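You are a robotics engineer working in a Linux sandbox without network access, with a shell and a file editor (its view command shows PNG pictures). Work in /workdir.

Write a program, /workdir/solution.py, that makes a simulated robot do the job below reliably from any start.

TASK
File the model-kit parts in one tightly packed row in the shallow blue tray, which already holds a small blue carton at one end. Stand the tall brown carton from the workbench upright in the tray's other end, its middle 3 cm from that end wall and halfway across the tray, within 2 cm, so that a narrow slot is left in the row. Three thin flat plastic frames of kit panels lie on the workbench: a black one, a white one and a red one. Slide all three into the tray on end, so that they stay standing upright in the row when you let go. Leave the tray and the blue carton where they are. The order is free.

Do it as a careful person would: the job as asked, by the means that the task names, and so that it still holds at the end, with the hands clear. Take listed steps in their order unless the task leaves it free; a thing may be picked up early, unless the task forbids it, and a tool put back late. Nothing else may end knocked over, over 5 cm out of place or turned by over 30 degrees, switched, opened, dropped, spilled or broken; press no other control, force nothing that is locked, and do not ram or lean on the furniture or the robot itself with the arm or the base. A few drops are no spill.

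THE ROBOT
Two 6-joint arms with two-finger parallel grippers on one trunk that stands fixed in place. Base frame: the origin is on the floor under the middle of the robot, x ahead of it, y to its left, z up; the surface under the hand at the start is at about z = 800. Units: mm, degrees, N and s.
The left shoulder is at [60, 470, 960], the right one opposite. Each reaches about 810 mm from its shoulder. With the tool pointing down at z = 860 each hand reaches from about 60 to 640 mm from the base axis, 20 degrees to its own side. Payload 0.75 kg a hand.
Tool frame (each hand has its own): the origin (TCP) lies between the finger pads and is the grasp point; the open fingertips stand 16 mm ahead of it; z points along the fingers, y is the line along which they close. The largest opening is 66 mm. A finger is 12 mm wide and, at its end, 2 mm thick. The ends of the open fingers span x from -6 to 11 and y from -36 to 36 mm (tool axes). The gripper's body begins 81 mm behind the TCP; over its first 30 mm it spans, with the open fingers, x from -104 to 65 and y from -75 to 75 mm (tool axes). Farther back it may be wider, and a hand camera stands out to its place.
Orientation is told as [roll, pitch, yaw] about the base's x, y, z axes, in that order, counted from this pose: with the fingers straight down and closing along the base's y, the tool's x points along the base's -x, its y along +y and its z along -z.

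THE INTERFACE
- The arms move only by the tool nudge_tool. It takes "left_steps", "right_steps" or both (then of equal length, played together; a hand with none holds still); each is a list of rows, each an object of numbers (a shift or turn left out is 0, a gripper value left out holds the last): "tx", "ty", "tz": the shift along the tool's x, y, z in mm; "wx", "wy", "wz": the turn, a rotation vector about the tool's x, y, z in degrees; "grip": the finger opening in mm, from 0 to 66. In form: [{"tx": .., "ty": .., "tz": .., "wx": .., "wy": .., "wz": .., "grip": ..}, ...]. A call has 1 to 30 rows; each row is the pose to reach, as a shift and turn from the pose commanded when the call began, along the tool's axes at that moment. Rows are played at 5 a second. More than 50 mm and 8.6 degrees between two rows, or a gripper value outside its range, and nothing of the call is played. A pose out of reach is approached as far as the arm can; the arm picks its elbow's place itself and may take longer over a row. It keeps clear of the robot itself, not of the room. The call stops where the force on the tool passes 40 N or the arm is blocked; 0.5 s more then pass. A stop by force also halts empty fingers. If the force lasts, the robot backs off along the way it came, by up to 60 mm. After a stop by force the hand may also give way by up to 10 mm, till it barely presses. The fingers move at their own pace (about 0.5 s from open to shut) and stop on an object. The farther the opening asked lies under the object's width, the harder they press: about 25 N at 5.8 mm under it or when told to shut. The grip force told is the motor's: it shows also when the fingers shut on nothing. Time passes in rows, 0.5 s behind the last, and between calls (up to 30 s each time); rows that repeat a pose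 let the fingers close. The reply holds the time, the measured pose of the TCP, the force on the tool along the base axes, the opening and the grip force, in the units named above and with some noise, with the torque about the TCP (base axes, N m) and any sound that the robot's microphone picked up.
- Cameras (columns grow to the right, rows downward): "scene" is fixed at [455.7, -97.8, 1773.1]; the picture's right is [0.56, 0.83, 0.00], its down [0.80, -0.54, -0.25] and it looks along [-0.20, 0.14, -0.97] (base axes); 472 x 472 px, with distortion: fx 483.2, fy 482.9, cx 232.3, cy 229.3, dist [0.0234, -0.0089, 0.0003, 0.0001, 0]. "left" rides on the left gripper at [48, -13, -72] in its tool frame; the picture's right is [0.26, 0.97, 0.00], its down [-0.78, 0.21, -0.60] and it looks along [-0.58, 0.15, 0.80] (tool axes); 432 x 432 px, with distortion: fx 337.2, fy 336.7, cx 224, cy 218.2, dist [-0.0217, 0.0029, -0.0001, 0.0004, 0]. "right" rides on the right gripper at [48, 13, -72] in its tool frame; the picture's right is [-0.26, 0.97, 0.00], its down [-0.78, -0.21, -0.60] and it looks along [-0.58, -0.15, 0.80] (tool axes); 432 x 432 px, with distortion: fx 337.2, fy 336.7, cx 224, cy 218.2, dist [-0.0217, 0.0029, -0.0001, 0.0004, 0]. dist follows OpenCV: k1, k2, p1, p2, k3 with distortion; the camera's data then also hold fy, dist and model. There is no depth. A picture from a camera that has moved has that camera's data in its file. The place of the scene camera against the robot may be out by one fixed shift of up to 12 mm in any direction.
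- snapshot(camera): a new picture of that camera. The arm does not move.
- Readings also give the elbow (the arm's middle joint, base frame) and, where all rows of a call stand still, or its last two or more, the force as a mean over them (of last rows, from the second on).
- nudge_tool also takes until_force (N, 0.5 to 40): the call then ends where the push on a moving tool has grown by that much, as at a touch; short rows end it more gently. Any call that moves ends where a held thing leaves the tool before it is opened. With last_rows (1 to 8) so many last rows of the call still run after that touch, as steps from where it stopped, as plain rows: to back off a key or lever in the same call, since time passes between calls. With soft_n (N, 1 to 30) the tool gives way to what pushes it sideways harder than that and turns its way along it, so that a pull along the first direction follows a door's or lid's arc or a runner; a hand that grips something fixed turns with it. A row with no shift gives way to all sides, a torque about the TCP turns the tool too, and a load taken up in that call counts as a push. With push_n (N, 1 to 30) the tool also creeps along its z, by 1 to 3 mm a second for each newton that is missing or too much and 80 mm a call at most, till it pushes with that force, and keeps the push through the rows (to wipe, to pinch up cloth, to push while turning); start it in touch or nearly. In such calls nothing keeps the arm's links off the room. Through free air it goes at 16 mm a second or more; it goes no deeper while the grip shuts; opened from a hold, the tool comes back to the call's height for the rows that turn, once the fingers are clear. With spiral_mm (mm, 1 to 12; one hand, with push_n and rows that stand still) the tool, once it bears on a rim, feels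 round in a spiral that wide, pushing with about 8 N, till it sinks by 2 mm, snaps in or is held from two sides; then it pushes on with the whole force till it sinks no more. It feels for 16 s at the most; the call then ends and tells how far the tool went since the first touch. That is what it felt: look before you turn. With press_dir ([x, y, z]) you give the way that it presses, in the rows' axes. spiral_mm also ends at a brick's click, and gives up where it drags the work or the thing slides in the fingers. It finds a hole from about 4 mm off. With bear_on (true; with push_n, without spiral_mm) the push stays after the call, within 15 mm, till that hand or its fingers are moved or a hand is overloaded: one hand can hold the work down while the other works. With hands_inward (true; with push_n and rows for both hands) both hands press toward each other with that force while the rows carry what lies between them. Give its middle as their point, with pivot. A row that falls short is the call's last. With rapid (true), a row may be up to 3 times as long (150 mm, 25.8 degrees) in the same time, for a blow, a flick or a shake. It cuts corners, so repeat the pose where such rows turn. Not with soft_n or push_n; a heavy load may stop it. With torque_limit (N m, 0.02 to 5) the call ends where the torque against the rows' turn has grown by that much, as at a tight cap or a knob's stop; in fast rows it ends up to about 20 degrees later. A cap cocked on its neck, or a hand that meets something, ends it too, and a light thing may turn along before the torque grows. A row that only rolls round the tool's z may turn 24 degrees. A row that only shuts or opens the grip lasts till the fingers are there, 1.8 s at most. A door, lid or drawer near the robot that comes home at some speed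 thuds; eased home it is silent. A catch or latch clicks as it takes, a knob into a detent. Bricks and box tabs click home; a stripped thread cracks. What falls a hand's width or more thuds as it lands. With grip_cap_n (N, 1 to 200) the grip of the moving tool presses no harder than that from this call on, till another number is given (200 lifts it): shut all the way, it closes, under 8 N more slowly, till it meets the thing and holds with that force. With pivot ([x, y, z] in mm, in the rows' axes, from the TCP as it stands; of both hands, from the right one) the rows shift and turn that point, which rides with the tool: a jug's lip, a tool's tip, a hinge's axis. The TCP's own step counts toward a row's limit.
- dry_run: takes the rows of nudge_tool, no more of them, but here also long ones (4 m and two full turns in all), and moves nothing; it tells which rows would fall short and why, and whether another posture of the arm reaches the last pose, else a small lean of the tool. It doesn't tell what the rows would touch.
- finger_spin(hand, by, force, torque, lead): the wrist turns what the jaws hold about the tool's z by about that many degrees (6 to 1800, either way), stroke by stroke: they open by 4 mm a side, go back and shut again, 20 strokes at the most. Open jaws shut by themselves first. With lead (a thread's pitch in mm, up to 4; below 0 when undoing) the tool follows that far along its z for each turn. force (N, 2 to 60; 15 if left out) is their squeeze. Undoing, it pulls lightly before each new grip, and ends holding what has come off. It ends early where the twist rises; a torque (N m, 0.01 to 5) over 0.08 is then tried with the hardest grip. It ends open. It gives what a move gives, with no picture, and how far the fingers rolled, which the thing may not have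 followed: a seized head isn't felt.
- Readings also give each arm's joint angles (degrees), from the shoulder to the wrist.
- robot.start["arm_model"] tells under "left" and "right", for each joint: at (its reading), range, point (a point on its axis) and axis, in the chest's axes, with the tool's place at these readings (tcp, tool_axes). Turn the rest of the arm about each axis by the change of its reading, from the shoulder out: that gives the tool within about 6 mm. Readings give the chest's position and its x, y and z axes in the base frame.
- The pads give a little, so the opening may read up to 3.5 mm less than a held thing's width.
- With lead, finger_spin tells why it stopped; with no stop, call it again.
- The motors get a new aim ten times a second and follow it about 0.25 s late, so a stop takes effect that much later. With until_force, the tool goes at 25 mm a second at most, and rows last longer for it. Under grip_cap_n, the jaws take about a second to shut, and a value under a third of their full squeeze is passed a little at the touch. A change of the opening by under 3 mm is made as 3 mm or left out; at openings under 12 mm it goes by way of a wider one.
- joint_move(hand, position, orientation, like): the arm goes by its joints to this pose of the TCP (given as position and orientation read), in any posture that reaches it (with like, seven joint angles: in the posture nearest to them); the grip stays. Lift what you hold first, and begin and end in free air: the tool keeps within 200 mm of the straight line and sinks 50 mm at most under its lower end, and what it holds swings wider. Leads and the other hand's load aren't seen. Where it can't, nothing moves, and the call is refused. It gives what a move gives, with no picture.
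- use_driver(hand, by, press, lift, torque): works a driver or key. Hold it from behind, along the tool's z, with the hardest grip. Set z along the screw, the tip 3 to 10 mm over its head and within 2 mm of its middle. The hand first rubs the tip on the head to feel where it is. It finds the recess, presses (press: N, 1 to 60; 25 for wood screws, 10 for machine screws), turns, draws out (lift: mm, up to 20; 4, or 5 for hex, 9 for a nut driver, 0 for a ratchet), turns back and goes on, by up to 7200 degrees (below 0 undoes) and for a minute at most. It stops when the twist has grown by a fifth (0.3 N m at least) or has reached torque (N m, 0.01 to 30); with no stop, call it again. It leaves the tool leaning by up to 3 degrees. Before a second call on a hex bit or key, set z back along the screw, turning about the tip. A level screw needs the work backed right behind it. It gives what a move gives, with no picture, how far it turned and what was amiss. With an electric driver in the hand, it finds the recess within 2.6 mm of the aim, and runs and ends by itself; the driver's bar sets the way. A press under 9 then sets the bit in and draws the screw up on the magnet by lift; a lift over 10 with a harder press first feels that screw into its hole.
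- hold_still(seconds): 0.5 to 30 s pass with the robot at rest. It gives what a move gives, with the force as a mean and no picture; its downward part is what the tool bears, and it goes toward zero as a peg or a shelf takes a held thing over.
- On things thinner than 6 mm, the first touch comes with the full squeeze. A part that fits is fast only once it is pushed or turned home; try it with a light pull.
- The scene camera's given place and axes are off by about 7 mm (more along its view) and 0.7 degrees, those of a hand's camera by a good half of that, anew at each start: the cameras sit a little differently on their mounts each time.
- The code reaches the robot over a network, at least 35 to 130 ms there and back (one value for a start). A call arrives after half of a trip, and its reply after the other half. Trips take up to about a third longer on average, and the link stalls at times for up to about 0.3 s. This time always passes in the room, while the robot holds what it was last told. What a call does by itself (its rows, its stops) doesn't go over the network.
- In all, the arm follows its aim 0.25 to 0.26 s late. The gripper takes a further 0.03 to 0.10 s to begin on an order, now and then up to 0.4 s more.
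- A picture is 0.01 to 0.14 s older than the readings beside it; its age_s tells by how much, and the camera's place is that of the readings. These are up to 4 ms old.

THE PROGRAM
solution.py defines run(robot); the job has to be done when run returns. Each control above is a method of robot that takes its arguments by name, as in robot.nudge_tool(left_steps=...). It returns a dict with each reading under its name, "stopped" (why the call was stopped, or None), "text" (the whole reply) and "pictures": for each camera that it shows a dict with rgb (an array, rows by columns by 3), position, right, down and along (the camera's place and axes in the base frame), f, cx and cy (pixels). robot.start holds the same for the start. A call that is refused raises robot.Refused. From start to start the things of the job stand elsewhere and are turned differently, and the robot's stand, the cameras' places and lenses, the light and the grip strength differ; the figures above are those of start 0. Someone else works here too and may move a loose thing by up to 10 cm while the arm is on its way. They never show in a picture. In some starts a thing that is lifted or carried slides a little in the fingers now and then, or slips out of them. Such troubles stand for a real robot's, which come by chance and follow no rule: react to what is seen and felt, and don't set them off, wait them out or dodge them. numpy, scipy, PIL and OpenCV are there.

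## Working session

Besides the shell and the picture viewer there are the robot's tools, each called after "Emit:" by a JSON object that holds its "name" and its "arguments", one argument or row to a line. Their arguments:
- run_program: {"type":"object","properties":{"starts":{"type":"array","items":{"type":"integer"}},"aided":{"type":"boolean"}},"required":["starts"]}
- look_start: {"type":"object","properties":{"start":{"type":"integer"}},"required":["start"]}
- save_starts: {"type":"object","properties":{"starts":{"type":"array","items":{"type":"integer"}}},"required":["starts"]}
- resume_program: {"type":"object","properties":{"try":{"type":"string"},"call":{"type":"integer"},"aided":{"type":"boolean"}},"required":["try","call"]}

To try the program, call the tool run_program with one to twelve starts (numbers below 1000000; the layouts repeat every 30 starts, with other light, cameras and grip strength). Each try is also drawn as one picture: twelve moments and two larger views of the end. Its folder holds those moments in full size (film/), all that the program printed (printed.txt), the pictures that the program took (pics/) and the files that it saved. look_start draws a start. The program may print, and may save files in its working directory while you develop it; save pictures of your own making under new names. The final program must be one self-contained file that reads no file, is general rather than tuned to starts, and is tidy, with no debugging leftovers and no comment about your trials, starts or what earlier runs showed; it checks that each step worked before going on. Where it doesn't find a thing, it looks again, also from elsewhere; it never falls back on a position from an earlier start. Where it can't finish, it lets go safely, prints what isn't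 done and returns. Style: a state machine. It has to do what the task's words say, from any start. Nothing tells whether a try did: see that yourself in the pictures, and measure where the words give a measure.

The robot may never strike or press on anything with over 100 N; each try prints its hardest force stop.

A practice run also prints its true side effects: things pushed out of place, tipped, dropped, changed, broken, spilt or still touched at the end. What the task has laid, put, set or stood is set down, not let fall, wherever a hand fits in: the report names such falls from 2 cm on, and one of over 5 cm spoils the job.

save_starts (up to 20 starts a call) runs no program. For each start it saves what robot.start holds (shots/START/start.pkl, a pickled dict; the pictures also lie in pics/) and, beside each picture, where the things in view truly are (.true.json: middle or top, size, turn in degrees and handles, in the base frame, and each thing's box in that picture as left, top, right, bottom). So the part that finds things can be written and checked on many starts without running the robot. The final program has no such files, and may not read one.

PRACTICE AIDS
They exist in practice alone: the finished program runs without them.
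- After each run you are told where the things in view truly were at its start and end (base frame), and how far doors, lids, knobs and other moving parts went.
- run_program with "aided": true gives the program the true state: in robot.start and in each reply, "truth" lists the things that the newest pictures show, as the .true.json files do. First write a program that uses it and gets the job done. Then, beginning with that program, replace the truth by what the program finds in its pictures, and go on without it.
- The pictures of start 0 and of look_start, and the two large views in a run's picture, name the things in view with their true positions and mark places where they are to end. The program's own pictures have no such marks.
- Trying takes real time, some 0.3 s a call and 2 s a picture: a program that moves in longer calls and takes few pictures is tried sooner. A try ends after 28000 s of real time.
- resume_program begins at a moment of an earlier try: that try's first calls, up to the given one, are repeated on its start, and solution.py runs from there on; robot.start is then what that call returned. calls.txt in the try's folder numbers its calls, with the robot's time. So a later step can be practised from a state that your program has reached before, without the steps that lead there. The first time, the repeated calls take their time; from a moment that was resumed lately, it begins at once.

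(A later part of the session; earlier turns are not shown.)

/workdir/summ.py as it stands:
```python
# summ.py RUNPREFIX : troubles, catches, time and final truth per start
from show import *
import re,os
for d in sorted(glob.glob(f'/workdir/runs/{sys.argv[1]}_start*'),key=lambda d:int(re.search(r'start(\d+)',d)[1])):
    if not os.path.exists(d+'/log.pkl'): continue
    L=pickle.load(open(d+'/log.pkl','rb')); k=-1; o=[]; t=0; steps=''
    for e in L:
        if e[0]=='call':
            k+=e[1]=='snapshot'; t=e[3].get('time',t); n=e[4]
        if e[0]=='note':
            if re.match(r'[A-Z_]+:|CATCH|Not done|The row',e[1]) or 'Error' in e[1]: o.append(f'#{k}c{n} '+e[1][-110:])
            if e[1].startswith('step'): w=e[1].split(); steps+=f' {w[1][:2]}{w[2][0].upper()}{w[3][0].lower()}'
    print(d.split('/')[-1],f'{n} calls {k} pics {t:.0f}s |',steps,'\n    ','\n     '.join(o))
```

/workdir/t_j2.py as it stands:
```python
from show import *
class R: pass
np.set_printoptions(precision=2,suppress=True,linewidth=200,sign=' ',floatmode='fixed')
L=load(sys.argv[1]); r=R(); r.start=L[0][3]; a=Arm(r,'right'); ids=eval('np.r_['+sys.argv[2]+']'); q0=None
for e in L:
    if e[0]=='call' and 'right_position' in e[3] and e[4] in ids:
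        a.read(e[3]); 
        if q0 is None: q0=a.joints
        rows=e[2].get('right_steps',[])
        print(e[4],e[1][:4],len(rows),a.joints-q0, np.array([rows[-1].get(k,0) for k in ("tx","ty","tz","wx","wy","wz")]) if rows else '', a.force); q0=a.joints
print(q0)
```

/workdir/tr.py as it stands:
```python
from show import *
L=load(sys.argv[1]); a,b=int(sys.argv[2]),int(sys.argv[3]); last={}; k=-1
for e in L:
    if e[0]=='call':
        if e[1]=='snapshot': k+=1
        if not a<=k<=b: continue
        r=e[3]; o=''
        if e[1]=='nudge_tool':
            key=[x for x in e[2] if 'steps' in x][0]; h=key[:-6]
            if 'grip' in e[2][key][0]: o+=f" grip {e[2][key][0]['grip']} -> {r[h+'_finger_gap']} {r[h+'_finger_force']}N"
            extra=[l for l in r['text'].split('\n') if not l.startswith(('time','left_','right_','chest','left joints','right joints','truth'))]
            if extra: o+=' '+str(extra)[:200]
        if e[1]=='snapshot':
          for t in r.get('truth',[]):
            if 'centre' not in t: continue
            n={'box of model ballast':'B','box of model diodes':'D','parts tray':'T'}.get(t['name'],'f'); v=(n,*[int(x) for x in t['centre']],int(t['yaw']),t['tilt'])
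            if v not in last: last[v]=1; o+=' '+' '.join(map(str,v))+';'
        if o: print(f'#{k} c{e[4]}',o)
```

Emit:
{"name": "run_program", "arguments": {
  "starts": [2,5,6,7,8,9],
  "aided": true
}}

```text
start 2: the program ran to its end; ended at 520 s after 387 calls; force stops 0; side effects: none; picture: runs/015_start2/film.png
truly, at the start (base frame, mm): box of model ballast middle [410.0, 165.0, 845.0], turned 0.0 degrees; sprue of kit panels middle [264.0, -339.0, 801.0], turned 3.0 degrees; helping-hands stand middle [650.0, 36.0, 851.0], turned -91.0 degrees; sprue of kit panels middle [269.0, 29.0, 801.0], turned -40.0 degrees; sprue of kit panels middle [325.0, 339.0, 801.0], turned -39.0 degrees; box of model diodes middle [400.0, -80.0, 839.0], turned -90.0 degrees; parts tray middle [400.0, -50.0, 812.0], turned -90.0 degrees; small craft mat middle [554.0, -122.0, 803.0], turned -90.0 degrees; magnifier middle [569.0, 35.0, 856.0], turned to -0.2 degrees (shut -5.0, open 95.0); magnifier wing nut middle [625.0, 31.0, 886.0], turned to 0.0 degrees (shut -180.0, open 90.0); clip wing nut middle [647.0, -13.0, 895.0], turned to 0.0 degrees (shut -180.0, open 90.0); clip arm middle [664.0, -24.0, 921.0], turned to -0.0 degrees (shut -60.0, open 60.0); spare clamp pin middle [629.0, 119.0, 851.0], turned to -0.0 degrees (shut -50.0, open 50.0); wired light strip middle [676.0, -32.0, 947.0], turned -97.0 degrees; spare-clamp wing nut middle [639.0, 119.0, 863.0], turned to -0.0 degrees (shut -180.0, open 90.0); yellow strip lead middle [665.0, -151.0, 881.0]
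truly, at the end (base frame, mm): box of model ballast middle [402.0, -12.0, 849.0], turned 0.0 degrees; parts tray top [401.0, -49.0, 804.0], turned -90.0 degrees; sprue of kit panels middle [405.0, -39.0, 849.0], turned 0.0 degrees; helping-hands stand middle [650.0, 36.0, 851.0], turned -91.0 degrees; sprue of kit panels middle [405.0, -42.0, 849.0], turned -180.0 degrees; sprue of kit panels middle [404.0, -45.0, 849.0], turned -180.0 degrees; model wall panel middle [410.0, -750.0, 801.0], turned -90.0 degrees; model entrance steps middle [530.0, 460.0, 806.0], turned -86.0 degrees; sponge middle [290.0, -830.0, 816.0]; wire spool middle [609.0, -729.0, 815.0], turned 60.0 degrees
truly, parts that move: magnifier turns from -5 (shut) to 95 (open) degrees: -0.2 at the start, -0.2 to -0.2 on the way, -0.2 at the end; magnifier wing nut turns from -180 (shut) to 90 (open) degrees: 0 at the start, 0 to 0 on the way, 0 at the end; clip wing nut turns from -180 (shut) to 90 (open) degrees: 0 at the start, 0 to 0 on the way, 0 at the end; clip arm turns from -60 (shut) to 60 (open) degrees: -0 at the start, -0 to -0 on the way, -0 at the end; spare clamp pin turns from -50 (shut) to 50 (open) degrees: -0 at the start, -0 to -0 on the way, -0 at the end; spare-clamp wing nut turns from -180 (shut) to 90 (open) degrees: -0 at the start, -0 to -0 on the way, -0 at the end; crocodile clip turns from 0 (shut) to 26 (open) degrees: -0.1 at the start, -0.1 to -0.1 on the way, -0.1 at the end; stand cross bar turns from -60 (shut) to 60 (open) degrees: -0 at the start, -0 to -0 on the way, -0 at the end
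The row is complete.

start 5: the program ran to its end; ended at 562 s after 405 calls; force stops 0; side effects: none; picture: runs/015_start5/film.png
truly, at the start (base frame, mm): box of model ballast middle [392.0, 229.0, 845.0], turned 0.0 degrees; parts tray top [400.0, -50.0, 804.0], turned -90.0 degrees; sprue of kit panels middle [315.0, -312.0, 801.0], turned -114.0 degrees; helping-hands stand middle [650.0, 36.0, 851.0], turned -91.0 degrees; sprue of kit panels middle [372.0, 112.0, 801.0], turned -145.0 degrees; sprue of kit panels middle [268.0, 193.0, 801.0], turned 113.0 degrees; box of model diodes middle [400.0, -80.0, 839.0], turned -90.0 degrees; parts tray middle [400.0, -50.0, 812.0], turned -90.0 degrees; small craft mat middle [554.0, -122.0, 803.0], turned -90.0 degrees; magnifier middle [569.0, 35.0, 856.0], turned to -0.2 degrees (shut -5.0, open 95.0); magnifier wing nut middle [625.0, 31.0, 886.0], turned to 0.0 degrees (shut -180.0, open 90.0); clip wing nut middle [647.0, -13.0, 895.0], turned to 0.0 degrees (shut -180.0, open 90.0); spare clamp pin middle [629.0, 119.0, 851.0], turned to -0.0 degrees (shut -50.0, open 50.0); spare-clamp wing nut middle [639.0, 119.0, 863.0], turned to -0.0 degrees (shut -180.0, open 90.0); clip arm middle [664.0, -24.0, 921.0], turned to -0.0 degrees (shut -60.0, open 60.0); blue strip lead middle [654.0, -88.0, 846.0]
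truly, at the end (base frame, mm): box of model ballast middle [402.0, -14.0, 849.0], turned -1.0 degrees; sprue of kit panels middle [399.0, -41.0, 849.0], turned 179.0 degrees; helping-hands stand middle [650.0, 36.0, 851.0], turned -91.0 degrees; sprue of kit panels middle [404.0, -44.0, 849.0], turned 179.0 degrees; sprue of kit panels middle [402.0, -49.0, 849.0], turned -1.0 degrees; model wall panel middle [410.0, -750.0, 801.0], turned -90.0 degrees; model entrance steps middle [530.0, 460.0, 806.0], turned -86.0 degrees; sponge middle [290.0, -830.0, 816.0]; wire spool middle [609.0, -729.0, 815.0], turned 60.0 degrees; soldering iron middle [702.0, 485.0, 842.0], turned -90.0 degrees
truly, parts that move: magnifier turns from -5 (shut) to 95 (open) degrees: -0.2 at the start, -0.2 to -0.2 on the way, -0.2 at the end; magnifier wing nut turns from -180 (shut) to 90 (open) degrees: 0 at the start, 0 to 0 on the way, 0 at the end; clip wing nut turns from -180 (shut) to 90 (open) degrees: 0 at the start, 0 to 0 on the way, 0 at the end; spare clamp pin turns from -50 (shut) to 50 (open) degrees: -0 at the start, -0 to -0 on the way, -0 at the end; spare-clamp wing nut turns from -180 (shut) to 90 (open) degrees: -0 at the start, -0 to -0 on the way, -0 at the end; clip arm turns from -60 (shut) to 60 (open) degrees: -0 at the start, -0 to -0 on the way, -0 at the end; stand cross bar turns from -60 (shut) to 60 (open) degrees: -0 at the start, -0 to -0 on the way, -0 at the end; bar wing nut turns from -180 (shut) to 90 (open) degrees: -0 at the start, -0 to -0 on the way, -0 at the end
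SEARCH: found nothing more that can be picked up
The row is complete.

start 6: the program ran to its end; ended at 502 s after 361 calls; force stops 0; side effects: none; picture: runs/015_start6/film.png
truly, at the start (base frame, mm): box of model ballast middle [448.0, 107.0, 845.0], turned 0.0 degrees; parts tray top [400.0, -50.0, 804.0], turned -90.0 degrees; sprue of kit panels middle [237.0, -154.0, 801.0], turned -167.0 degrees; helping-hands stand middle [650.0, 36.0, 851.0], turned -92.0 degrees; sprue of kit panels middle [264.0, 125.0, 801.0], turned 128.0 degrees; sprue of kit panels middle [277.0, 272.0, 801.0], turned 81.0 degrees; box of model diodes middle [400.0, -80.0, 839.0], turned -90.0 degrees; parts tray middle [400.0, -50.0, 812.0], turned -90.0 degrees; notched model roof middle [570.0, 300.0, 810.0], turned -84.0 degrees; magnifier middle [569.0, 34.0, 856.0], turned to -0.2 degrees (shut -5.0, open 95.0); spare clamp pin middle [629.0, 119.0, 851.0], turned to -0.0 degrees (shut -50.0, open 50.0); spare-clamp wing nut middle [639.0, 119.0, 863.0], turned to -0.0 degrees (shut -180.0, open 90.0); magnifier wing nut middle [625.0, 30.0, 886.0], turned to 0.0 degrees (shut -180.0, open 90.0); stand cross bar middle [650.0, 47.0, 876.0], turned to -0.0 degrees (shut -60.0, open 60.0); model entrance steps middle [530.0, 460.0, 806.0], turned -86.0 degrees; small craft mat middle [554.0, -122.0, 803.0], turned -90.0 degrees
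truly, at the end (base frame, mm): box of model ballast middle [401.0, -11.0, 849.0], turned 0.0 degrees; sprue of kit panels middle [402.0, -38.0, 849.0], turned 0.0 degrees; helping-hands stand middle [650.0, 36.0, 851.0], turned -92.0 degrees; sprue of kit panels middle [400.0, -41.0, 849.0], turned 0.0 degrees; sprue of kit panels middle [404.0, -44.0, 849.0], turned 0.0 degrees; model wall panel middle [410.0, -750.0, 801.0], turned -90.0 degrees; model entrance steps middle [530.0, 460.0, 806.0], turned -86.0 degrees; sponge middle [290.0, -830.0, 816.0]; cotton rag middle [353.0, 828.0, 801.0], its own corners [[246.0, 925.0, 801.0], [254.0, 727.0, 801.0], [453.0, 735.0, 801.0], [445.0, 932.0, 801.0]], 100% lying open; wire spool middle [608.0, -729.0, 815.0], turned 60.0 degrees; soldering iron middle [702.0, 485.0, 842.0], turned -90.0 degrees
truly, parts that move: magnifier turns from -5 (shut) to 95 (open) degrees: -0.2 at the start, -0.2 to -0.2 on the way, -0.2 at the end; spare clamp pin turns from -50 (shut) to 50 (open) degrees: -0 at the start, -0 to -0 on the way, -0 at the end; spare-clamp wing nut turns from -180 (shut) to 90 (open) degrees: -0 at the start, -0 to -0 on the way, -0 at the end; magnifier wing nut turns from -180 (shut) to 90 (open) degrees: 0 at the start, 0 to 0 on the way, 0 at the end; stand cross bar turns from -60 (shut) to 60 (open) degrees: -0 at the start, -0 to -0 on the way, -0 at the end; clip wing nut turns from -180 (shut) to 90 (open) degrees: 0 at the start, 0 to 0 on the way, 0 at the end; clip arm turns from -60 (shut) to 60 (open) degrees: -0 at the start, -0 to -0 on the way, -0 at the end; pliers handle turns from 0 (shut) to 50 (open) degrees: 34 at the start, 34 to 34 on the way, 34 at the end
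APPROACH: the left camera does not show the white one where it was
The row is complete.

start 7: the program ran to its end; ended at 505 s after 364 calls; force stops 0; side effects: none; picture: runs/015_start7/film.png
truly, at the start (base frame, mm): box of model ballast middle [416.0, 204.0, 845.0], turned 0.0 degrees; parts tray top [500.0, -50.0, 804.0], turned -90.0 degrees; sprue of kit panels middle [445.0, -188.0, 801.0], turned -121.0 degrees; helping-hands stand middle [750.0, 36.0, 851.0], turned -91.0 degrees; sprue of kit panels middle [397.0, 7.0, 801.0], turned 6.0 degrees; sprue of kit panels middle [334.0, 144.0, 801.0], turned -5.0 degrees; box of model diodes middle [500.0, -80.0, 839.0], turned -90.0 degrees; parts tray middle [500.0, -50.0, 812.0], turned -90.0 degrees; magnifier middle [669.0, 35.0, 856.0], turned to -0.2 degrees (shut -5.0, open 95.0); notched model roof middle [670.0, 300.0, 810.0], turned -84.0 degrees; spare clamp pin middle [729.0, 119.0, 851.0], turned to -0.0 degrees (shut -50.0, open 50.0); spare-clamp wing nut middle [739.0, 119.0, 863.0], turned to -0.0 degrees (shut -180.0, open 90.0); magnifier wing nut middle [725.0, 31.0, 886.0], turned to 0.0 degrees (shut -180.0, open 90.0); stand cross bar middle [750.0, 47.0, 876.0], turned to -0.0 degrees (shut -60.0, open 60.0); model entrance steps middle [630.0, 460.0, 806.0], turned -86.0 degrees; bar wing nut middle [763.0, 54.0, 879.0], turned to -0.0 degrees (shut -180.0, open 90.0)
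truly, at the end (base frame, mm): box of model ballast middle [502.0, -10.0, 849.0], turned 0.0 degrees; sprue of kit panels middle [505.0, -40.0, 849.0], turned 0.0 degrees; helping-hands stand middle [750.0, 36.0, 851.0], turned -91.0 degrees; sprue of kit panels middle [505.0, -44.0, 849.0], turned 0.0 degrees; sprue of kit panels middle [502.0, -36.0, 849.0], turned 180.0 degrees; sponge middle [390.0, -830.0, 816.0]; model wall panel middle [510.0, -750.0, 801.0], turned -90.0 degrees; model entrance steps middle [630.0, 460.0, 806.0], turned -86.0 degrees
truly, parts that move: magnifier turns from -5 (shut) to 95 (open) degrees: -0.2 at the start, -0.2 to -0.2 on the way, -0.2 at the end; spare clamp pin turns from -50 (shut) to 50 (open) degrees: -0 at the start, -0 to -0 on the way, -0 at the end; spare-clamp wing nut turns from -180 (shut) to 90 (open) degrees: -0 at the start, -0 to -0 on the way, -0 at the end; magnifier wing nut turns from -180 (shut) to 90 (open) degrees: 0 at the start, 0 to 0 on the way, 0 at the end; stand cross bar turns from -60 (shut) to 60 (open) degrees: -0 at the start, -0 to -0 on the way, -0 at the end; bar wing nut turns from -180 (shut) to 90 (open) degrees: -0 at the start, -0 to -0 on the way, -0 at the end; clip wing nut turns from -180 (shut) to 90 (open) degrees: 0 at the start, 0 to 0 on the way, 0 at the end; clip arm turns from -60 (shut) to 60 (open) degrees: -0 at the start, -0 to -0 on the way, -0 at the end
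APPROACH: the left camera does not show the brown one where it was
The row is complete.

start 8: the program ran to its end; ended at 922 s after 683 calls; force stops 0; side effects: none; picture: runs/015_start8/film.png
truly, at the start (base frame, mm): box of model ballast middle [420.0, 159.0, 845.0], turned 0.0 degrees; sprue of kit panels middle [407.0, -262.0, 801.0], turned 144.0 degrees; helping-hands stand middle [650.0, 36.0, 851.0], turned -91.0 degrees; sprue of kit panels middle [256.0, 149.0, 801.0], turned 42.0 degrees; sprue of kit panels middle [355.0, 237.0, 801.0], turned -21.0 degrees; box of model diodes middle [400.0, -80.0, 839.0], turned -90.0 degrees; parts tray middle [400.0, -50.0, 812.0], turned -90.0 degrees; small craft mat middle [554.0, -122.0, 803.0], turned -90.0 degrees; magnifier middle [569.0, 35.0, 856.0], turned to -0.2 degrees (shut -5.0, open 95.0); clip wing nut middle [647.0, -13.0, 895.0], turned to 0.0 degrees (shut -180.0, open 90.0); magnifier wing nut middle [625.0, 31.0, 886.0], turned to 0.0 degrees (shut -180.0, open 90.0); yellow strip lead middle [665.0, -151.0, 881.0]; clip arm middle [664.0, -24.0, 921.0], turned to -0.0 degrees (shut -60.0, open 60.0); wired light strip middle [676.0, -32.0, 947.0], turned -97.0 degrees; blue strip lead middle [654.0, -88.0, 846.0]; crocodile clip middle [674.0, -26.0, 927.0], turned to -0.1 degrees (shut 0.0, open 26.0)
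truly, at the end (base frame, mm): box of model ballast middle [408.0, -29.0, 849.0], turned -1.0 degrees; sprue of kit panels middle [411.0, -56.0, 849.0], turned -1.0 degrees; helping-hands stand middle [650.0, 36.0, 851.0], turned -91.0 degrees; sprue of kit panels middle [400.0, -58.0, 849.0], turned -1.0 degrees; sprue of kit panels middle [407.0, -66.0, 861.0], turned -179.0 degrees; model wall panel middle [410.0, -750.0, 801.0], turned -90.0 degrees; model entrance steps middle [530.0, 460.0, 806.0], turned -86.0 degrees; sponge middle [290.0, -830.0, 816.0]; wire spool middle [609.0, -729.0, 815.0], turned 60.0 degrees; soldering iron middle [702.0, 485.0, 842.0], turned -90.0 degrees
truly, parts that move: magnifier turns from -5 (shut) to 95 (open) degrees: -0.2 at the start, -0.2 to -0.2 on the way, -0.2 at the end; clip wing nut turns from -180 (shut) to 90 (open) degrees: 0 at the start, 0 to 0 on the way, 0 at the end; magnifier wing nut turns from -180 (shut) to 90 (open) degrees: 0 at the start, 0 to 0 on the way, 0 at the end; clip arm turns from -60 (shut) to 60 (open) degrees: -0 at the start, -0 to -0 on the way, -0 at the end; crocodile clip turns from 0 (shut) to 26 (open) degrees: -0.1 at the start, -0.1 to -0.1 on the way, -0.1 at the end; spare-clamp wing nut turns from -180 (shut) to 90 (open) degrees: -0 at the start, -0 to -0 on the way, -0 at the end; spare clamp pin turns from -50 (shut) to 50 (open) degrees: -0 at the start, -0 to -0 on the way, -0 at the end; stand cross bar turns from -60 (shut) to 60 (open) degrees: -0 at the start, -0 to -0 on the way, -0 at the end
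STAND_CARTON: stopped in row 5 (left hand): the held thing left the tool
APPROACH: the left camera does not show the brown one where it was
GRASP: stopped in row 5 (left hand): the held thing left the tool
SLIDE_FRAME: the red frame is held up on its way down
SLIDE_FRAME: stopped in row 2 (right hand): the held thing left the tool
RELEASE_FRAME: the red frame does not stand in the slot
SEARCH: found nothing more that can be picked up
SEARCH: found nothing more that can be picked up
Not done. Missing from the row: red

start 9: the program ran to its end; ended at 603 s after 434 calls; force stops 0; side effects: none; picture: runs/015_start9/film.png
truly, at the start (base frame, mm): box of model ballast middle [459.0, 51.0, 845.0], turned 0.0 degrees; parts tray top [450.0, -100.0, 804.0], turned -90.0 degrees; sprue of kit panels middle [443.0, -300.0, 801.0], turned -132.0 degrees; helping-hands stand middle [700.0, -14.0, 851.0], turned -92.0 degrees; sprue of kit panels middle [357.0, 48.0, 801.0], turned 15.0 degrees; sprue of kit panels middle [400.0, 194.0, 801.0], turned 143.0 degrees; cotton rag middle [403.0, 778.0, 801.0], its own corners [[296.0, 875.0, 801.0], [304.0, 677.0, 801.0], [503.0, 685.0, 801.0], [495.0, 882.0, 801.0]], 100% lying open; wire spool middle [592.0, 730.0, 815.0], turned -90.0 degrees; wire spool middle [580.0, 666.0, 815.0], turned 10.0 degrees; wire spool middle [621.0, 801.0, 815.0], turned -40.0 degrees; box of model diodes middle [450.0, -130.0, 839.0], turned -90.0 degrees; parts tray middle [450.0, -100.0, 812.0], turned -90.0 degrees; soldering iron cord middle [701.0, 630.0, 805.0]; small craft mat middle [604.0, -172.0, 803.0], turned -90.0 degrees; magnifier middle [619.0, -16.0, 856.0], turned to -0.2 degrees (shut -5.0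, open 95.0); fume fan switch middle [811.0, 720.0, 817.0], turned to -12.0 degrees (shut -12.0, open 12.0)
truly, at the end (base frame, mm): box of model ballast middle [452.0, -59.0, 849.0], turned 0.0 degrees; sprue of kit panels middle [453.0, -85.0, 849.0], turned -1.0 degrees; helping-hands stand middle [700.0, -14.0, 851.0], turned -92.0 degrees; sprue of kit panels middle [451.0, -94.0, 849.0], turned 179.0 degrees; sprue of kit panels middle [451.0, -88.0, 849.0], turned -1.0 degrees; model wall panel middle [460.0, -800.0, 801.0], turned -90.0 degrees; sponge middle [340.0, -880.0, 816.0]; model entrance steps middle [580.0, 410.0, 806.0], turned -86.0 degrees
truly, parts that move: magnifier turns from -5 (shut) to 95 (open) degrees: -0.2 at the start, -0.2 to -0.2 on the way, -0.2 at the end; fume fan switch turns from -12 (shut) to 12 (open) degrees: -12 at the start, -12 to -12 on the way, -12 at the end; spare-clamp wing nut turns from -180 (shut) to 90 (open) degrees: -0 at the start, -0 to -0 on the way, -0 at the end; magnifier wing nut turns from -180 (shut) to 90 (open) degrees: 0 at the start, 0 to 0 on the way, 0 at the end; stand cross bar turns from -60 (shut) to 60 (open) degrees: -0 at the start, -0 to -0 on the way, -0 at the end; clip wing nut turns from -180 (shut) to 90 (open) degrees: 0 at the start, 0 to 0 on the way, 0 at the end; clip arm turns from -60 (shut) to 60 (open) degrees: -0 at the start, -0 to -0 on the way, -0 at the end; crocodile clip turns from 0 (shut) to 26 (open) degrees: -0.1 at the start, -0.1 to -0.1 on the way, -0.1 at the end
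GRASP: stopped in row 5 (right hand): the held thing left the tool
OFFER_FRAME: stopped in row 10 (right hand): the held thing left the tool
The row is complete.
```

```bash
cd /workdir && python summ.py 015; python tr.py 015_start8 0 200 | cut -c1-200
```

```text
015_start2 387 calls 74 pics 519s |  brLs blRo whLl whRo reLl reRo 
     #74c387 The row is complete.
015_start5 405 calls 82 pics 562s |  brLs blRo whLl whRo reLl reRo 
     #65c328 CATCH
     #66c333 CATCH
     #81c404 SEARCH: found nothing more that can be picked up
     #82c405 The row is complete.
015_start6 361 calls 73 pics 502s |  brLs blRo whLl whRo reLl reRo 
     #34c165 APPROACH: the left camera does not show the white one where it was
     #73c361 The row is complete.
015_start7 364 calls 71 pics 505s |  brLs brLs reRo blRo whLl whRo 
     #6c28 APPROACH: the left camera does not show the brown one where it was
     #71c364 The row is complete.
015_start8 683 calls 139 pics 922s |  brLs brLs brLs blRo whLl whLl whRo reLl reRo reRo 
     #7c36 STAND_CARTON: stopped in row 5 (left hand): the held thing left the tool
     #11c55 APPROACH: the left camera does not show the brown one where it was
     #41c206 GRASP: stopped in row 5 (left hand): the held thing left the tool
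     #83c418 CATCH
     #85c428 CATCH
     #86c433 CATCH
     #92c462 CATCH
     #93c468 CATCH
     #95c477 CATCH
     #96c480 SLIDE_FRAME: the red frame is held up on its way down
     #109c554 CATCH
     #115c590 CATCH
     #116c596 CATCH
     #119c612 CATCH
     #120c618 SLIDE_FRAME: stopped in row 2 (right hand): the held thing left the tool
     #121c624 RELEASE_FRAME: the red frame does not stand in the slot
     #130c656 SEARCH: found nothing more that can be picked up
     #139c683 SEARCH: found nothing more that can be picked up
     #139c683 Not done. Missing from the row: red
015_start9 434 calls 89 pics 603s |  brLs blRo blRo whLl whRo reLl reRo whLl whRo 
     #18c82 GRASP: stopped in row 5 (right hand): the held thing left the tool
     #44c208 OFFER_FRAME: stopped in row 10 (right hand): the held thing left the tool
     #89c434 The row is complete.
#0 c5  B 420 159 845 0 0; f 407 -262 801 144 0; f 256 149 801 42 0; f 355 237 801 -21 0;
#1 c9  D 400 -80 839 -90 0; T 400 -50 812 -90 0;
#7 c34  grip 0.0 -> 48.5 14.3N
#7 c36  ['stopped in row 5 (left hand): the held thing left the tool; the commanded pose is now the measured one']
#7 c38  grip 66.0 -> 66.0 0.1N
#8 c44  B 430 127 845 7 0;
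#11 c55  B 466 198 845 8 0;
#11 c57  grip 66.0 -> 66.0 0.1N
#16 c79  grip 0.0 -> 48.5 13.6N
#17 c83  B 397 -7 890 0 1;
#18 c88  B 401 -21 883 0 1;
#19 c91  B 400 -22 880 0 1;
#20 c99  B 400 -22 864 0 1;
#21 c102  B 400 -11 853 0 1; D 400 -79 839 -90 0; T 400 -49 812 -90 0;
#21 c107  grip 60.0 -> 59.5 0.0N
#21 c109  grip 66.0 -> 65.5 0.1N
#22 c113  B 402 -11 849 0 0; D 401 -78 839 -90 0; T 401 -48 812 -90 0;
#27 c129  grip 0.0 -> 54.5 10.6N
#28 c132  f 405 -262 821 144 0;
#29 c136  f 405 -62 961 -1 95;
#30 c139  f 403 -60 927 0 90;
#31 c144  f 402 -43 926 0 90;
#32 c150  f 402 -43 915 0 90;
#33 c159  f 401 -43 893 0 89;
#34 c168  f 401 -43 871 0 89;
#35 c176  f 402 -43 854 0 89;
#35 c181  grip 59.0 -> 59.2 0.0N
#35 c183  grip 66.0 -> 66.0 0.1N
#36 c186  f 404 -38 849 0 90;
#41 c205  grip 0.0 -> 54.5 7.7N
#41 c206  ['stopped in row 5 (left hand): the held thing left the tool; the commanded pose is now the measured one']
#41 c208  grip 66.0 -> 65.5 0.0N
#42 c212  f 254 151 801 42 0;
#46 c226  grip 0.0 -> 54.5 10.7N
#47 c229  f 255 153 825 41 0;
#47 c239  grip 66.0 -> 66.0 0.1N
#48 c243  f 289 126 801 165 0;
#52 c257  grip 0.0 -> 54.2 11.4N
#53 c260  f 291 124 822 165 0;
#54 c265  f 405 -61 963 0 90;
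#55 c268  f 403 -62 930 0 90;
#56 c276  f 404 -42 923 0 90;
#57 c281  f 405 -42 917 0 90;
#58 c285  f 403 -44 912 0 90;
#59 c289  f 404 -44 908 0 90;
#60 c298  f 406 -45 886 0 90;
#61 c302  f 405 -46 881 0 90;
#62 c311  f 403 -45 858 0 90;
#63 c315  f 402 -45 853 0 90;
#63 c319  grip 59.0 -> 59.2 0.0N
#63 c321  grip 66.0 -> 66.0 0.0N
#64 c324  f 403 -42 849 0 90;
#69 c344  grip 0.0 -> 54.8 8.5N
#70 c347  f 356 237 825 -22 0;
#70 c356  grip 66.0 -> 66.0 0.0N
#71 c360  f 319 166 801 -31 0;
#75 c377  grip 0.0 -> 54.5 8.6N
#76 c380  f 318 167 826 -31 0;
#77 c384  f 405 -60 964 180 93;
#78 c387  f 404 -61 932 180 90;
#79 c393  f 403 -41 849 -1 90; f 404 -44 927 179 90;
#80 c400  f 403 -41 849 0 90; f 403 -44 925 180 90;
#81 c404  f 403 -47 925 180 90;
#82 c411  f 401 -45 928 -180 90;
#83 c417  f 401 -44 919 -180 90;
#84 c421  f 402 -44 922 -179 90;
#85 c426  f 404 -38 849 0 89; f 404 -41 849 1 89; f 403 -43 920 -179 89;
#86 c431  B 402 -11 849 0 1; f 405 -38 849 0 89; f 403 -41 849 0 88; f 404 -42 922 -178 88;
#87 c436  f 405 -37 849 0 89; f 404 -40 849 0 89; f 406 -41 926 -179 88;
#88 c442  f 406 -38 849 0 90; f 404 -41 849 0 89; f 407 -41 919 -179 86;
#89 c446  f 406 -37 849 0 89; f 408 -41 918 -179 86;
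#90 c449  f 405 -41 849 0 88; f 409 -41 917 -179 86;
#91 c455  f 399 -42 849 0 89; f 401 -42 913 -179 86;
#92 c459  f 397 -42 849 0 89; f 399 -44 909 -179 86; D 401 -79 839 -90 0;
#93 c465  f 399 -42 849 0 90; f 404 -45 909 -180 85; D 401 -80 839 -89 0;
#94 c471  f 395 -42 849 0 90; f 398 -44 909 -179 86;
#95 c475  f 398 -44 908 -180 86;
#96 c480  f 394 -42 849 0 90; f 397 -44 908 -179 86;
#96 c491  grip 66.0 -> 65.5 0.0N
#97 c496  f 320 172 801 -30 0;
#101 c514  grip 0.0 -> 54.5 11.2N
#102 c517  f 320 171 823 -29 0;
#103 c521  f 405 -61 965 180 94;
#104 c524  f 403 -60 929 -180 90;
#105 c529  f 395 -41 849 0 90; f 403 -44 925 -180 89;
#106 c537  f 402 -47 923 -179 89;
#107 c542  f 404 -46 927 -179 90;
#108 c548  f 405 -48 920 -180 90;
#109 c552  f 406 -48 919 -180 90;
#110 c557  f 406 -49 925 -179 90; D 401 -80 839 -90 0;
#111 c562  f 405 -48 915 -179 91;
#112 c566  f 402 -49 910 -179 91;
#113 c575  f 401 -49 890 -179 91;
#114 c584  f 401 -48 867 -179 92;
#115 c588  B 402 -12 849 0 0; f 401 -49 862 -179 93; D 402 -80 839 -90 0;
#116 c593  f 406 -39 849 0 90; f 401 -49 862 -179 94; D 402 -81 839 -91 0; T 401 -49 812 -90 0;
#117 c599  B 402 -14 849 0 0; f 406 -41 849 0 90; f 395 -44 849 0 90; f 402 -52 866 -179 96; D 402 -83 839 -91 1; T 401 -51 812 -91 0;
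#118 c604  B 403 -17 849 -1 0; f 406 -43 849 -1 90; f 395 -46 849 -1 90; f 399 -54 861 -178 96; D 402 -86 839 -91 0; T 401 -54 812 -91 0;
#119 c609  B 405 -21 849 -1 0; f 408 -47 849 -1 90; f 397 -50 849 -1 90; f 401 -58 860 -179 95; D 404 -90 839 -91 0; T 404 -58 812 -91 0;
#120 c615  B 408 -27 849 -1 0; f 411 -54 849 -1 90; f 399 -56 849 -1 90; f 405 -64 860 -178 95; D 407 -96 839 -91 0; T 406 -64 812 -91 0;
#120 c618  ['stopped in row 2 (right hand): the held thing left the tool; the commanded pose is now the measured one']
#120 c619  grip 59.0 -> 59.5 0.0N
#120 c621  grip 66.0 -> 66.0 0.1N
#121 c624  B 408 -29 849 -1 0; f 411 -56 849 -1 90; f 400 -58 849 -1 90; f 407 -66 861 -179 94; D 408 -98 839 -91 0; T 406 -66 812 -91 0;
#121 c626  grip 66.0 -> 66.0 0.0N
```

```bash
cd /workdir && python show.py 015_start8 t76:122 | grep -v miss | sed 's/<red [^>]*>//; s/hold//' | cut -c1-220
```

```text
#76 c380  |  [-1.6 -0. -0.7 -0.1 0.1 0. ] | OFFER_FRAME
#77 c384  |  [-1.5 -0. -2.2 0. 2.2 0.1] <blue 0.94 0.95> | [0.7 0.8 0.5] | foot [2. -9.8 117.9 2.5 -0.1 -0.1]
#78 c387  |  [-1.5 -0. -2.1 0. 2.1 0.1] <blue 0.96 0.98> | [0.9 0.4 0.1] | foot [0.8 -12.8 86.2 0.3 -0.1 0.1]
#79 c393  |  [-1.3 -0. -2.2 0. 2. 0.1] <blue 0.92 0.96> | [1. -0.2 0.5] | edge -0.32 -0.11 5.39 | foot [1.1 4.6 81.4 0.2 0.1 -0.6]
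#80 c400  |  [-1.3 -0. -2.2 -0. 2. 0. ] <blue 0.93 0.96> | [0.9 -0.3 0.7] | edge -0.33 -0.30 4.69 | foot [-0. 4.5 79.7 0.1 -0. -0. ]
#81 c404  |  [-1.4 -0. -2.2 0. 2.1 0.1] <blue 0.95 0.96> | [1.2 -0.2 0.4] | edge -0.37 0.08 1.68 | foot [-0. 1.6 79.2 0.2 -0.2 0. ]
#82 c411  |  [-1.3 -0.1 -2.2 0. 2. 0. ] <blue 0.93 0.97> | [0.8 -0.1 0.5] | edge -0.36 -0.29 4.35 | foot [-1.4 3.5 81.9 -0.1 -0.7 0.5] | SLIDE_FRAME
#83 c417  |  [-1.2 -0.1 -2.3 -0.1 2. -0.1] <blue 0.94 0.97> | [0.9 -0.4 0.6] | edge -0.38 -0.24 2.29 | foot [-1.8 4. 72.9 -0.2 -0.5 0.6] | CATCH
#84 c421  |  [-1.2 -0.1 -2.2 -0. 1.9 0. ] <blue 0.91 0.96> | [0.9 -0.1 0.9] | edge -0.40 -0.10 3.56 | foot [-0.4 4.5 76.4 -0.6 -0.6 0.9]
#85 c426  |  [-1.8 -0.1 -1.1 0. 1. 0.1] <blue 0.91 0.96> | [1. -0.6 0.7] | edge -0.34 -0.28 3.70 | foot [0.7 5. 75. -0.9 -1.1 1.1] | CATCH
#86 c431  |  [-1.8 -0.1 -0.3 0.1 -0.4 0.1] <blue 0.64 0.95> | [0.7 0.6 0.6] | edge 0.45 -0.22 4.99 | foot [1.9 4.9 77. -1.9 -1.8 1.6] | CATCH
#87 c436  |  [-1.5 -0.1 0.3 0.1 -1.5 0.1] <blue 0.60 0.95> | [0.9 0.7 0.6] | edge 0.49 -0.37 6.96 | foot [4.9 5.6 80.7 -2.3 -2.5 1.2]
#88 c442  |  [-1.5 -0. 1.4 0.1 -3.2 0.1] <blue 0.66 0.95> | [0.8 0.3 0.5] | edge 0.41 -0.25 3.28 | foot [6.2 4.1 74.2 -3.7 -2.7 1.1]
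#89 c446  |  [-1.5 -0.1 1.6 0.1 -3.5 0. ] <blue 0.66 0.95> | [1.2 0.4 0.6] | edge 0.36 -0.31 3.28 | foot [7.6 4.2 72.7 -3.9 -2.9 0.6]
#90 c449  |  [-1.5 -0.1 1.6 0.1 -3.6 0.1] <blue 0.66 0.94> | [0.9 0.1 0.8] | edge 0.32 -0.24 3.47 | foot [8.2 4.4 71.8 -3.9 -3.2 0.8]
#91 c455  |  [-1.6 -0.1 1.6 0.1 -3.6 0.1] <blue 0.92 0.95> | [0.9 -0.9 0.7] | edge -0.64 0.04 1.42 | foot [0.1 3.4 68.2 -3.8 -3.3 0.6]
#92 c459  |  [-1.6 -0.1 1.7 0.1 -3.7 0.1] <blue 0.93 0.97> | [1.2 -0.9 0.4] | edge -0.96 -0.21 0.10 | foot [-1.1 2.4 64.1 -3.8 -3.4 0.5] | CATCH
#93 c465  |  [-3.2 1.5 2.2 0.4 -4.1 2.8] <blue 0.92 0.94> | [1.2 -0.3 0.4] | edge -1.73 -0.56 -0.70 | foot [6.8 2.3 64.1 -4.1 -6.5 -0.5] | CATCH
#94 c471  |  [-3.1 1.5 2.3 0.3 -4.3 2.8] <blue 0.90 0.93> | [1.1 -0.4 0.7] | edge -1.77 -0.16 -0.20 | foot [0.5 2.9 64.7 -4.1 -7.2 -0.3]
#95 c475  |  [-3.3 1.5 2.3 0.4 -4.1 2.9] <blue 0.88 0.94> | [1.1 -0.7 0.5] | edge -1.92 0.14 0.99 | foot [1. 4.2 63.5 -3.1 -7.8 -0.4] | CATCH
#96 c480  |  [-3.2 1.5 2.3 0.4 -4.3 2.8] <blue 0.88 0.92> | [1. -1.1 0.7] | edge -2.15 -0.11 0.17 | foot [0.8 3.6 64. -3.2 -8. -0.2] | SLIDE_FRAME: the red frame is held up on its way down | RECOVER | LAY_DOWN | down [3.
#97 c496 | red [326 176 60] 0.99 0.90 | PLAN | step red right OFFER_FRAME 0.97 30 None | APPROACH
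#98 c501  | [0.4 0.9 -1.1]
#101 c513  | [0.7 1.5 0.2] | touch [0.9 0.1 0.7 0. -0.4 0.1] 0.45
#102 c517  |  [-0.6 0.3 -0.8 -0.1 0.2 0.6] | OFFER_FRAME
#103 c521  |  [-0.3 -0. -3.6 0. 4.1 0.1] <blue 0.77 0.90> | [0.4 -0.7 0.1] | foot [1.1 -11.2 119.1 3.6 0.4 -0.3]
#104 c524  |  [-0.4 0. -3.6 0. 4.2 0.2] <blue 0.91 0.98> | [0.7 0.2 0.1] | foot [-0. -12.2 83.3 -0.1 -0.2 -0.1]
#105 c529  |  [-0.9 -0.1 -3.1 0.1 4. 0.2] <blue 0.71 0.94> | [1. 1.9 0.6] | edge -0.19 0.10 6.42 | foot [-0.4 6.1 80.1 0. 0.1 -0.3]
#106 c537  |  [-0.2 -0. -3.1 0.1 3.2 0.2] <blue 0.91 0.94> | [1.2 0.1 0.5] | edge -1.86 0.15 -0.03 | foot [-0.7 2.2 77.1 -0.7 0. 0.3]
#107 c542  |  [-0.1 -0. -3.1 0.1 3.2 0.2] <blue 0.87 0.96> | [1.4 0.3 0.3] | edge -1.90 0.35 2.66 | foot [1.4 3.6 81.4 -0.3 -0.5 0. ] | SLIDE_FRAME
#108 c548  |  [-0.3 -0. -3. 0.1 3.3 0.3] <blue 0.91 0.95> | [1.1 -0.3 0.4] | edge -2.01 -0.17 -0.54 | foot [2.7 2.6 74.6 0. -1. -0. ]
#109 c552  |  [-0.2 -0. -3. 0.1 3.2 0.2] <blue 0.91 0.97> | [1.1 -0.1 0.6] | edge -2.22 0.15 -1.36 | foot [3.7 2.2 73.3 -0. -1.3 0.1] | CATCH
#110 c557  |  [-0.3 -0. -3.2 0.1 3.5 0.2] <blue 0.88 0.94> | [0.7 -0.1 0.8] | edge -2.17 0.14 -0.40 | foot [4.9 1.5 78.9 0.4 -2.3 0.3]
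#111 c562  |  [-0. -0. -3.3 0. 3.3 0.1] <blue 0.91 0.94> | [0.9 -0.2 0.5] | edge -2.45 0.16 -1.20 | foot [3.5 2.6 69.7 0.5 -1.9 0.6]
#112 c566  |  [-0.2 -0. -3.8 0. 4.2 0.1] <blue 0.91 0.97> | [0.9 -0.5 0.7] | edge -2.46 -0.20 -1.30 | foot [0.2 2.5 64.4 1.2 -1.6 0.4]
#113 c575  |  [0. -0.1 -3.8 0. 4. 0.1] <blue 0.92 0.96> | [0.9 -0.6 0.6] | edge -2.54 0.21 -0.80 | foot [-0.7 3. 43.7 1.1 -1.8 0.5]
#114 c584  |  [-0.5 -0. -4.1 -0. 4.9 -0.2] <blue 0.91 0.95> | [0.7 -0.4 1. ] | edge -1.87 -0.14 0.71 | foot [-1.3 3.9 22.4 2. -1.5 0.6]
#115 c588  |  [-0.5 -0.1 -4.6 -0. 6. -0.3] <blue 0.64 0.96> | [0.2 -0.2 1.1] | edge -2.10 0.23 1.16 | foot [-1.9 4.6 17. 3. -1.6 1.3] | CATCH
#116 c593  |  [-0.3 -0.2 -5.8 0.1 7.1 0. ] <blue 0.70 0.98> | [0.2 -0.3 0.7] | edge -3.04 0.46 1.84 | foot [-0.9 6.2 16. 4.3 -1.7 1.4] | CATCH
#117 c599  |  [-0.9 -0.1 -6.5 0.1 8.6 0.1] <blue 0.82 0.97> | [0.8 2. 1. ] | edge -2.86 -0.27 2.80 | foot [0. 7. 20.7 6. -2. 1.8]
#118 c604  |  [-1.2 -0.3 -6.1 0.1 8.2 -0.5] <blue 0.67 0.96> | [0.3 4.5 0.1] | edge -3.99 2.21 2.54 | foot [-4.2 7.8 15.4 5.9 -1.2 2.4]
#119 c609  |  [-1.5 -0.5 -5.7 0.3 7.5 -0.6] <blue 0.68 0.96> | [-2.2 9. 0.3] | edge -4.07 2.24 2.65 | foot [-4.3 8. 14.8 5.7 -1. 2.4] | CATCH
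#120 c615  |  [-2.9 -0.6 -6.2 -0.7 7.2 -1.2] <blue 0.75 0.97> | [-4.5 15.1 0.6] | edge -3.56 2.25 2.73 | foot [-4. 7.6 15.3 5.5 -0.1 3.5] STOP 618 stopped in row 2 (right hand): the held thing left the tool; the commande
#121 c624 <blue 0.67 0.88> | [-4.5 19.6 -0.7]  <red 0.50 0.93> <red 0.55 0.85> | filed [1.6 2.9 5.8 -0.8 -0.9 0.7] | RELEASE_FRAME: the red frame does not stand in the slot | RECOVER | SURVEY
```

```bash
cd /workdir && python t_j2.py 015_start8 387:450 | grep -v hold
```

```text
388 nudg 3 [ 0.00  0.00  0.00  0.00  0.00  0.00] [10.40  3.03 14.17 -0.34 -0.04 -0.29] [-12.90 -10.00   0.50]
389 nudg 1 [ 0.26  0.18 -0.58 -0.12 -0.06  0.55] [ 2.61  0.42  0.74  0.06  0.12 -0.01] [-13.40 -12.10   0.00]
390 nudg 2 [ 0.05  0.08  0.09  0.41 -0.47 -0.06] [-6.85 -1.97  2.68  0.12 -0.09  0.62] [ 4.00  0.50  6.60]
391 nudg 1 [ 0.01  0.07  0.14  0.31 -0.05 -0.36] [-1.06  0.05  0.65 -0.00  0.01  0.00] [ 3.50  1.20  5.70]
394 nudg 1 [-0.03 -0.00 -0.06 -0.88  0.57  0.41] [ 21.25   0.54 -14.31  -0.66   1.19  -2.21] [ 0.10  2.60 -8.40]
395 nudg 1 [ 0.01 -0.06  0.03  0.08  0.08 -0.18] [ 2.22  0.37 -0.54 -0.10  0.48 -0.09] [-2.60 -0.70 -8.70]
396 nudg 1 [-0.02 -0.14 -0.21 -0.16  0.09  0.14] [ 0.92  0.42 -0.43 -0.09  0.09 -0.05] [-2.60 -0.80 -9.20]
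397 nudg 2 [ 0.04  0.26  0.15  0.82 -0.41 -0.56] [-24.60  -1.36  11.93   0.90  -1.76   2.02] [ 4.80  1.40  5.30]
398 nudg 1 [-0.01  0.22 -0.03 -0.03  0.08 -0.28] [-1.12  0.05  0.69 -0.00  0.01  0.00] [ 4.10  2.10  5.30]
401 nudg 1 [-0.13 -0.39  0.24 -0.34  0.27  0.06] [ 16.75  -3.50 -12.32  -0.28   0.81  -1.42] [13.90 11.50 -4.40]
402 nudg 2 [-0.20  0.11  0.19  0.31  0.07 -0.63] [-18.17   1.95  11.21   0.38  -0.89   1.42] [ 2.50  2.60  5.80]
405 nudg 1 [ 0.16 -0.01 -0.56 -1.39  0.23  1.58] [ 25.24  -1.45 -10.99  -0.39   1.12  -2.06] [-2.00 -1.20 -9.50]
406 nudg 1 [ 0.01  0.01 -0.47  0.71  0.19  0.15] [ 2.49  1.83  0.08 -0.54  0.48  0.29] [ 1.90 -0.80 -7.40]
407 nudg 1 [ 0.10 -0.32  0.50 -0.49 -0.36 -0.51] [-6.93 -3.61  1.21  0.46 -0.91 -0.09] [ 9.50  6.50 -5.10]
408 nudg 2 [ 0.04  0.15 -0.08  0.00  0.12 -0.45] [-16.97   0.20  10.62   0.79  -0.82   1.39] [ 1.80  0.70  4.90]
409 nudg 1 [ 0.06 -0.03  0.18  0.29 -0.19 -0.32] [-1.06  0.04  0.65 -0.00  0.01  0.00] [ 4.20  1.00  6.10]
412 nudg 2 [ 0.00  0.00  0.00  0.00  0.00  0.00] [ 0.76  0.04 -0.30 -0.02  0.08 -0.42] [ 3.70  1.50  6.50]
413 nudg 2 [ 0.02  0.22  0.26  0.39 -0.16 -0.59] [-2.94  0.08  1.81 -0.01  0.01  0.00] [ 3.50  1.00  5.50]
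414 nudg 2 [ 0.08  0.33  0.16  0.45 -0.28 -0.51] [-2.94  0.08  1.81 -0.01  0.01  0.00] [ 3.40 -0.30  6.00]
415 nudg 2 [ 0.01  0.20  0.10  0.22 -0.03 -0.46] [-1.99  0.06  1.23 -0.01  0.01  0.00] [ 2.20  0.50  5.20]
418 nudg 2 [ 0.00  0.00  0.00  0.00  0.00  0.00] [ 0.69  0.26 -0.47 -0.06 -0.04  0.05] [ 0.30 -0.40  5.20]
419 nudg 2 [-0.02  0.03 -0.94 -1.22  0.47  1.30] [ 24.22   0.26 -13.19  -0.68   1.35  -2.12] [-2.80 -0.30 -9.90]
422 nudg 2 [ 0.02  0.33 -0.02  0.75 -0.01 -1.02] [-20.72  -0.32  11.75   0.89  -1.31   1.81] [-4.20 -1.90  3.20]
423 nudg 2 [ 0.01  0.18  0.01  0.40  0.01 -0.65] [-2.53  0.08  1.58 -0.01  0.01  0.00] [ 3.20  1.40  5.40]
424 nudg 1 [ 0.04 -0.04  0.06  0.06 -0.13 -0.04] [-0.83  0.02  0.52 -0.00  0.00  0.00] [ 4.00  2.00  6.20]
427 nudg 2 [-0.03  0.08  0.09  0.67 -0.03 -0.98] [ 2.32  0.97  0.24 -0.11  0.57 -0.55] [-0.10 -0.70  4.50]
428 nudg 2 [ 0.03  0.11 -0.05  0.07 -0.08 -0.23] [-2.09  0.04  1.27 -0.01  0.01  0.00] [ 3.40  1.80  5.30]
429 nudg 2 [-0.06 -0.05 -0.49 -0.69  0.49  0.56] [ 27.15   1.13 -13.96  -0.86   1.67  -2.64] [-2.00  1.10 -9.30]
432 nudg 2 [ 0.03  0.02  0.09  0.80 -0.07 -1.17] [-22.43  -2.00  11.84   1.01  -1.25   1.90] [ 3.00  1.30  6.50]
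433 nudg 2 [-0.03  0.15  0.19  0.46 -0.25 -0.26] [-2.78  0.02  1.67 -0.01  0.01  0.00] [ 3.90  0.30  6.20]
434 nudg 2 [-0.02 -0.37 -0.15 -0.08 -0.03  0.23] [ 27.76   1.57 -14.19  -1.08   1.86  -2.38] [-2.30 -1.50 -9.90]
437 nudg 2 [ 0.03 -0.02 -0.05  0.28 -0.10 -0.36] [-22.54  -1.38  11.10   0.53  -1.21   2.01] [ 5.10  2.00  5.60]
438 nudg 2 [-0.00  0.08  0.49  0.55 -0.35 -0.83] [-3.19 -0.02  1.85 -0.01  0.01  0.00] [ 3.80  0.60  4.80]
439 nudg 2 [ 0.01  0.54 -0.07  0.20 -0.04 -0.37] [-2.73 -0.02  1.58 -0.01  0.01  0.00] [ 2.50 -1.10  5.80]
440 nudg 1 [ 0.00  0.09  0.10  0.45 -0.08 -0.42] [-0.95 -0.01  0.55 -0.00  0.00  0.00] [ 3.20  0.70  5.60]
443 nudg 2 [ 0.06  0.02  0.24  0.43 -0.56 -0.35] [ 1.25  1.22 -0.21 -0.36  0.27 -0.17] [ 6.20  1.40  5.30]
444 nudg 1 [ 0.01  0.04  0.00  0.02  0.04 -0.19] [-1.04 -0.01  0.60 -0.00  0.00  0.00] [ 4.40  1.00  4.80]
447 nudg 2 [ 0.02  0.17 -0.00  0.17 -0.09 -0.37] [-1.42  0.95  0.57 -0.34 -0.03 -0.03] [ 2.80  0.50  6.10]
[ 34.35  22.98  98.48  76.96  48.86  70.16]
```

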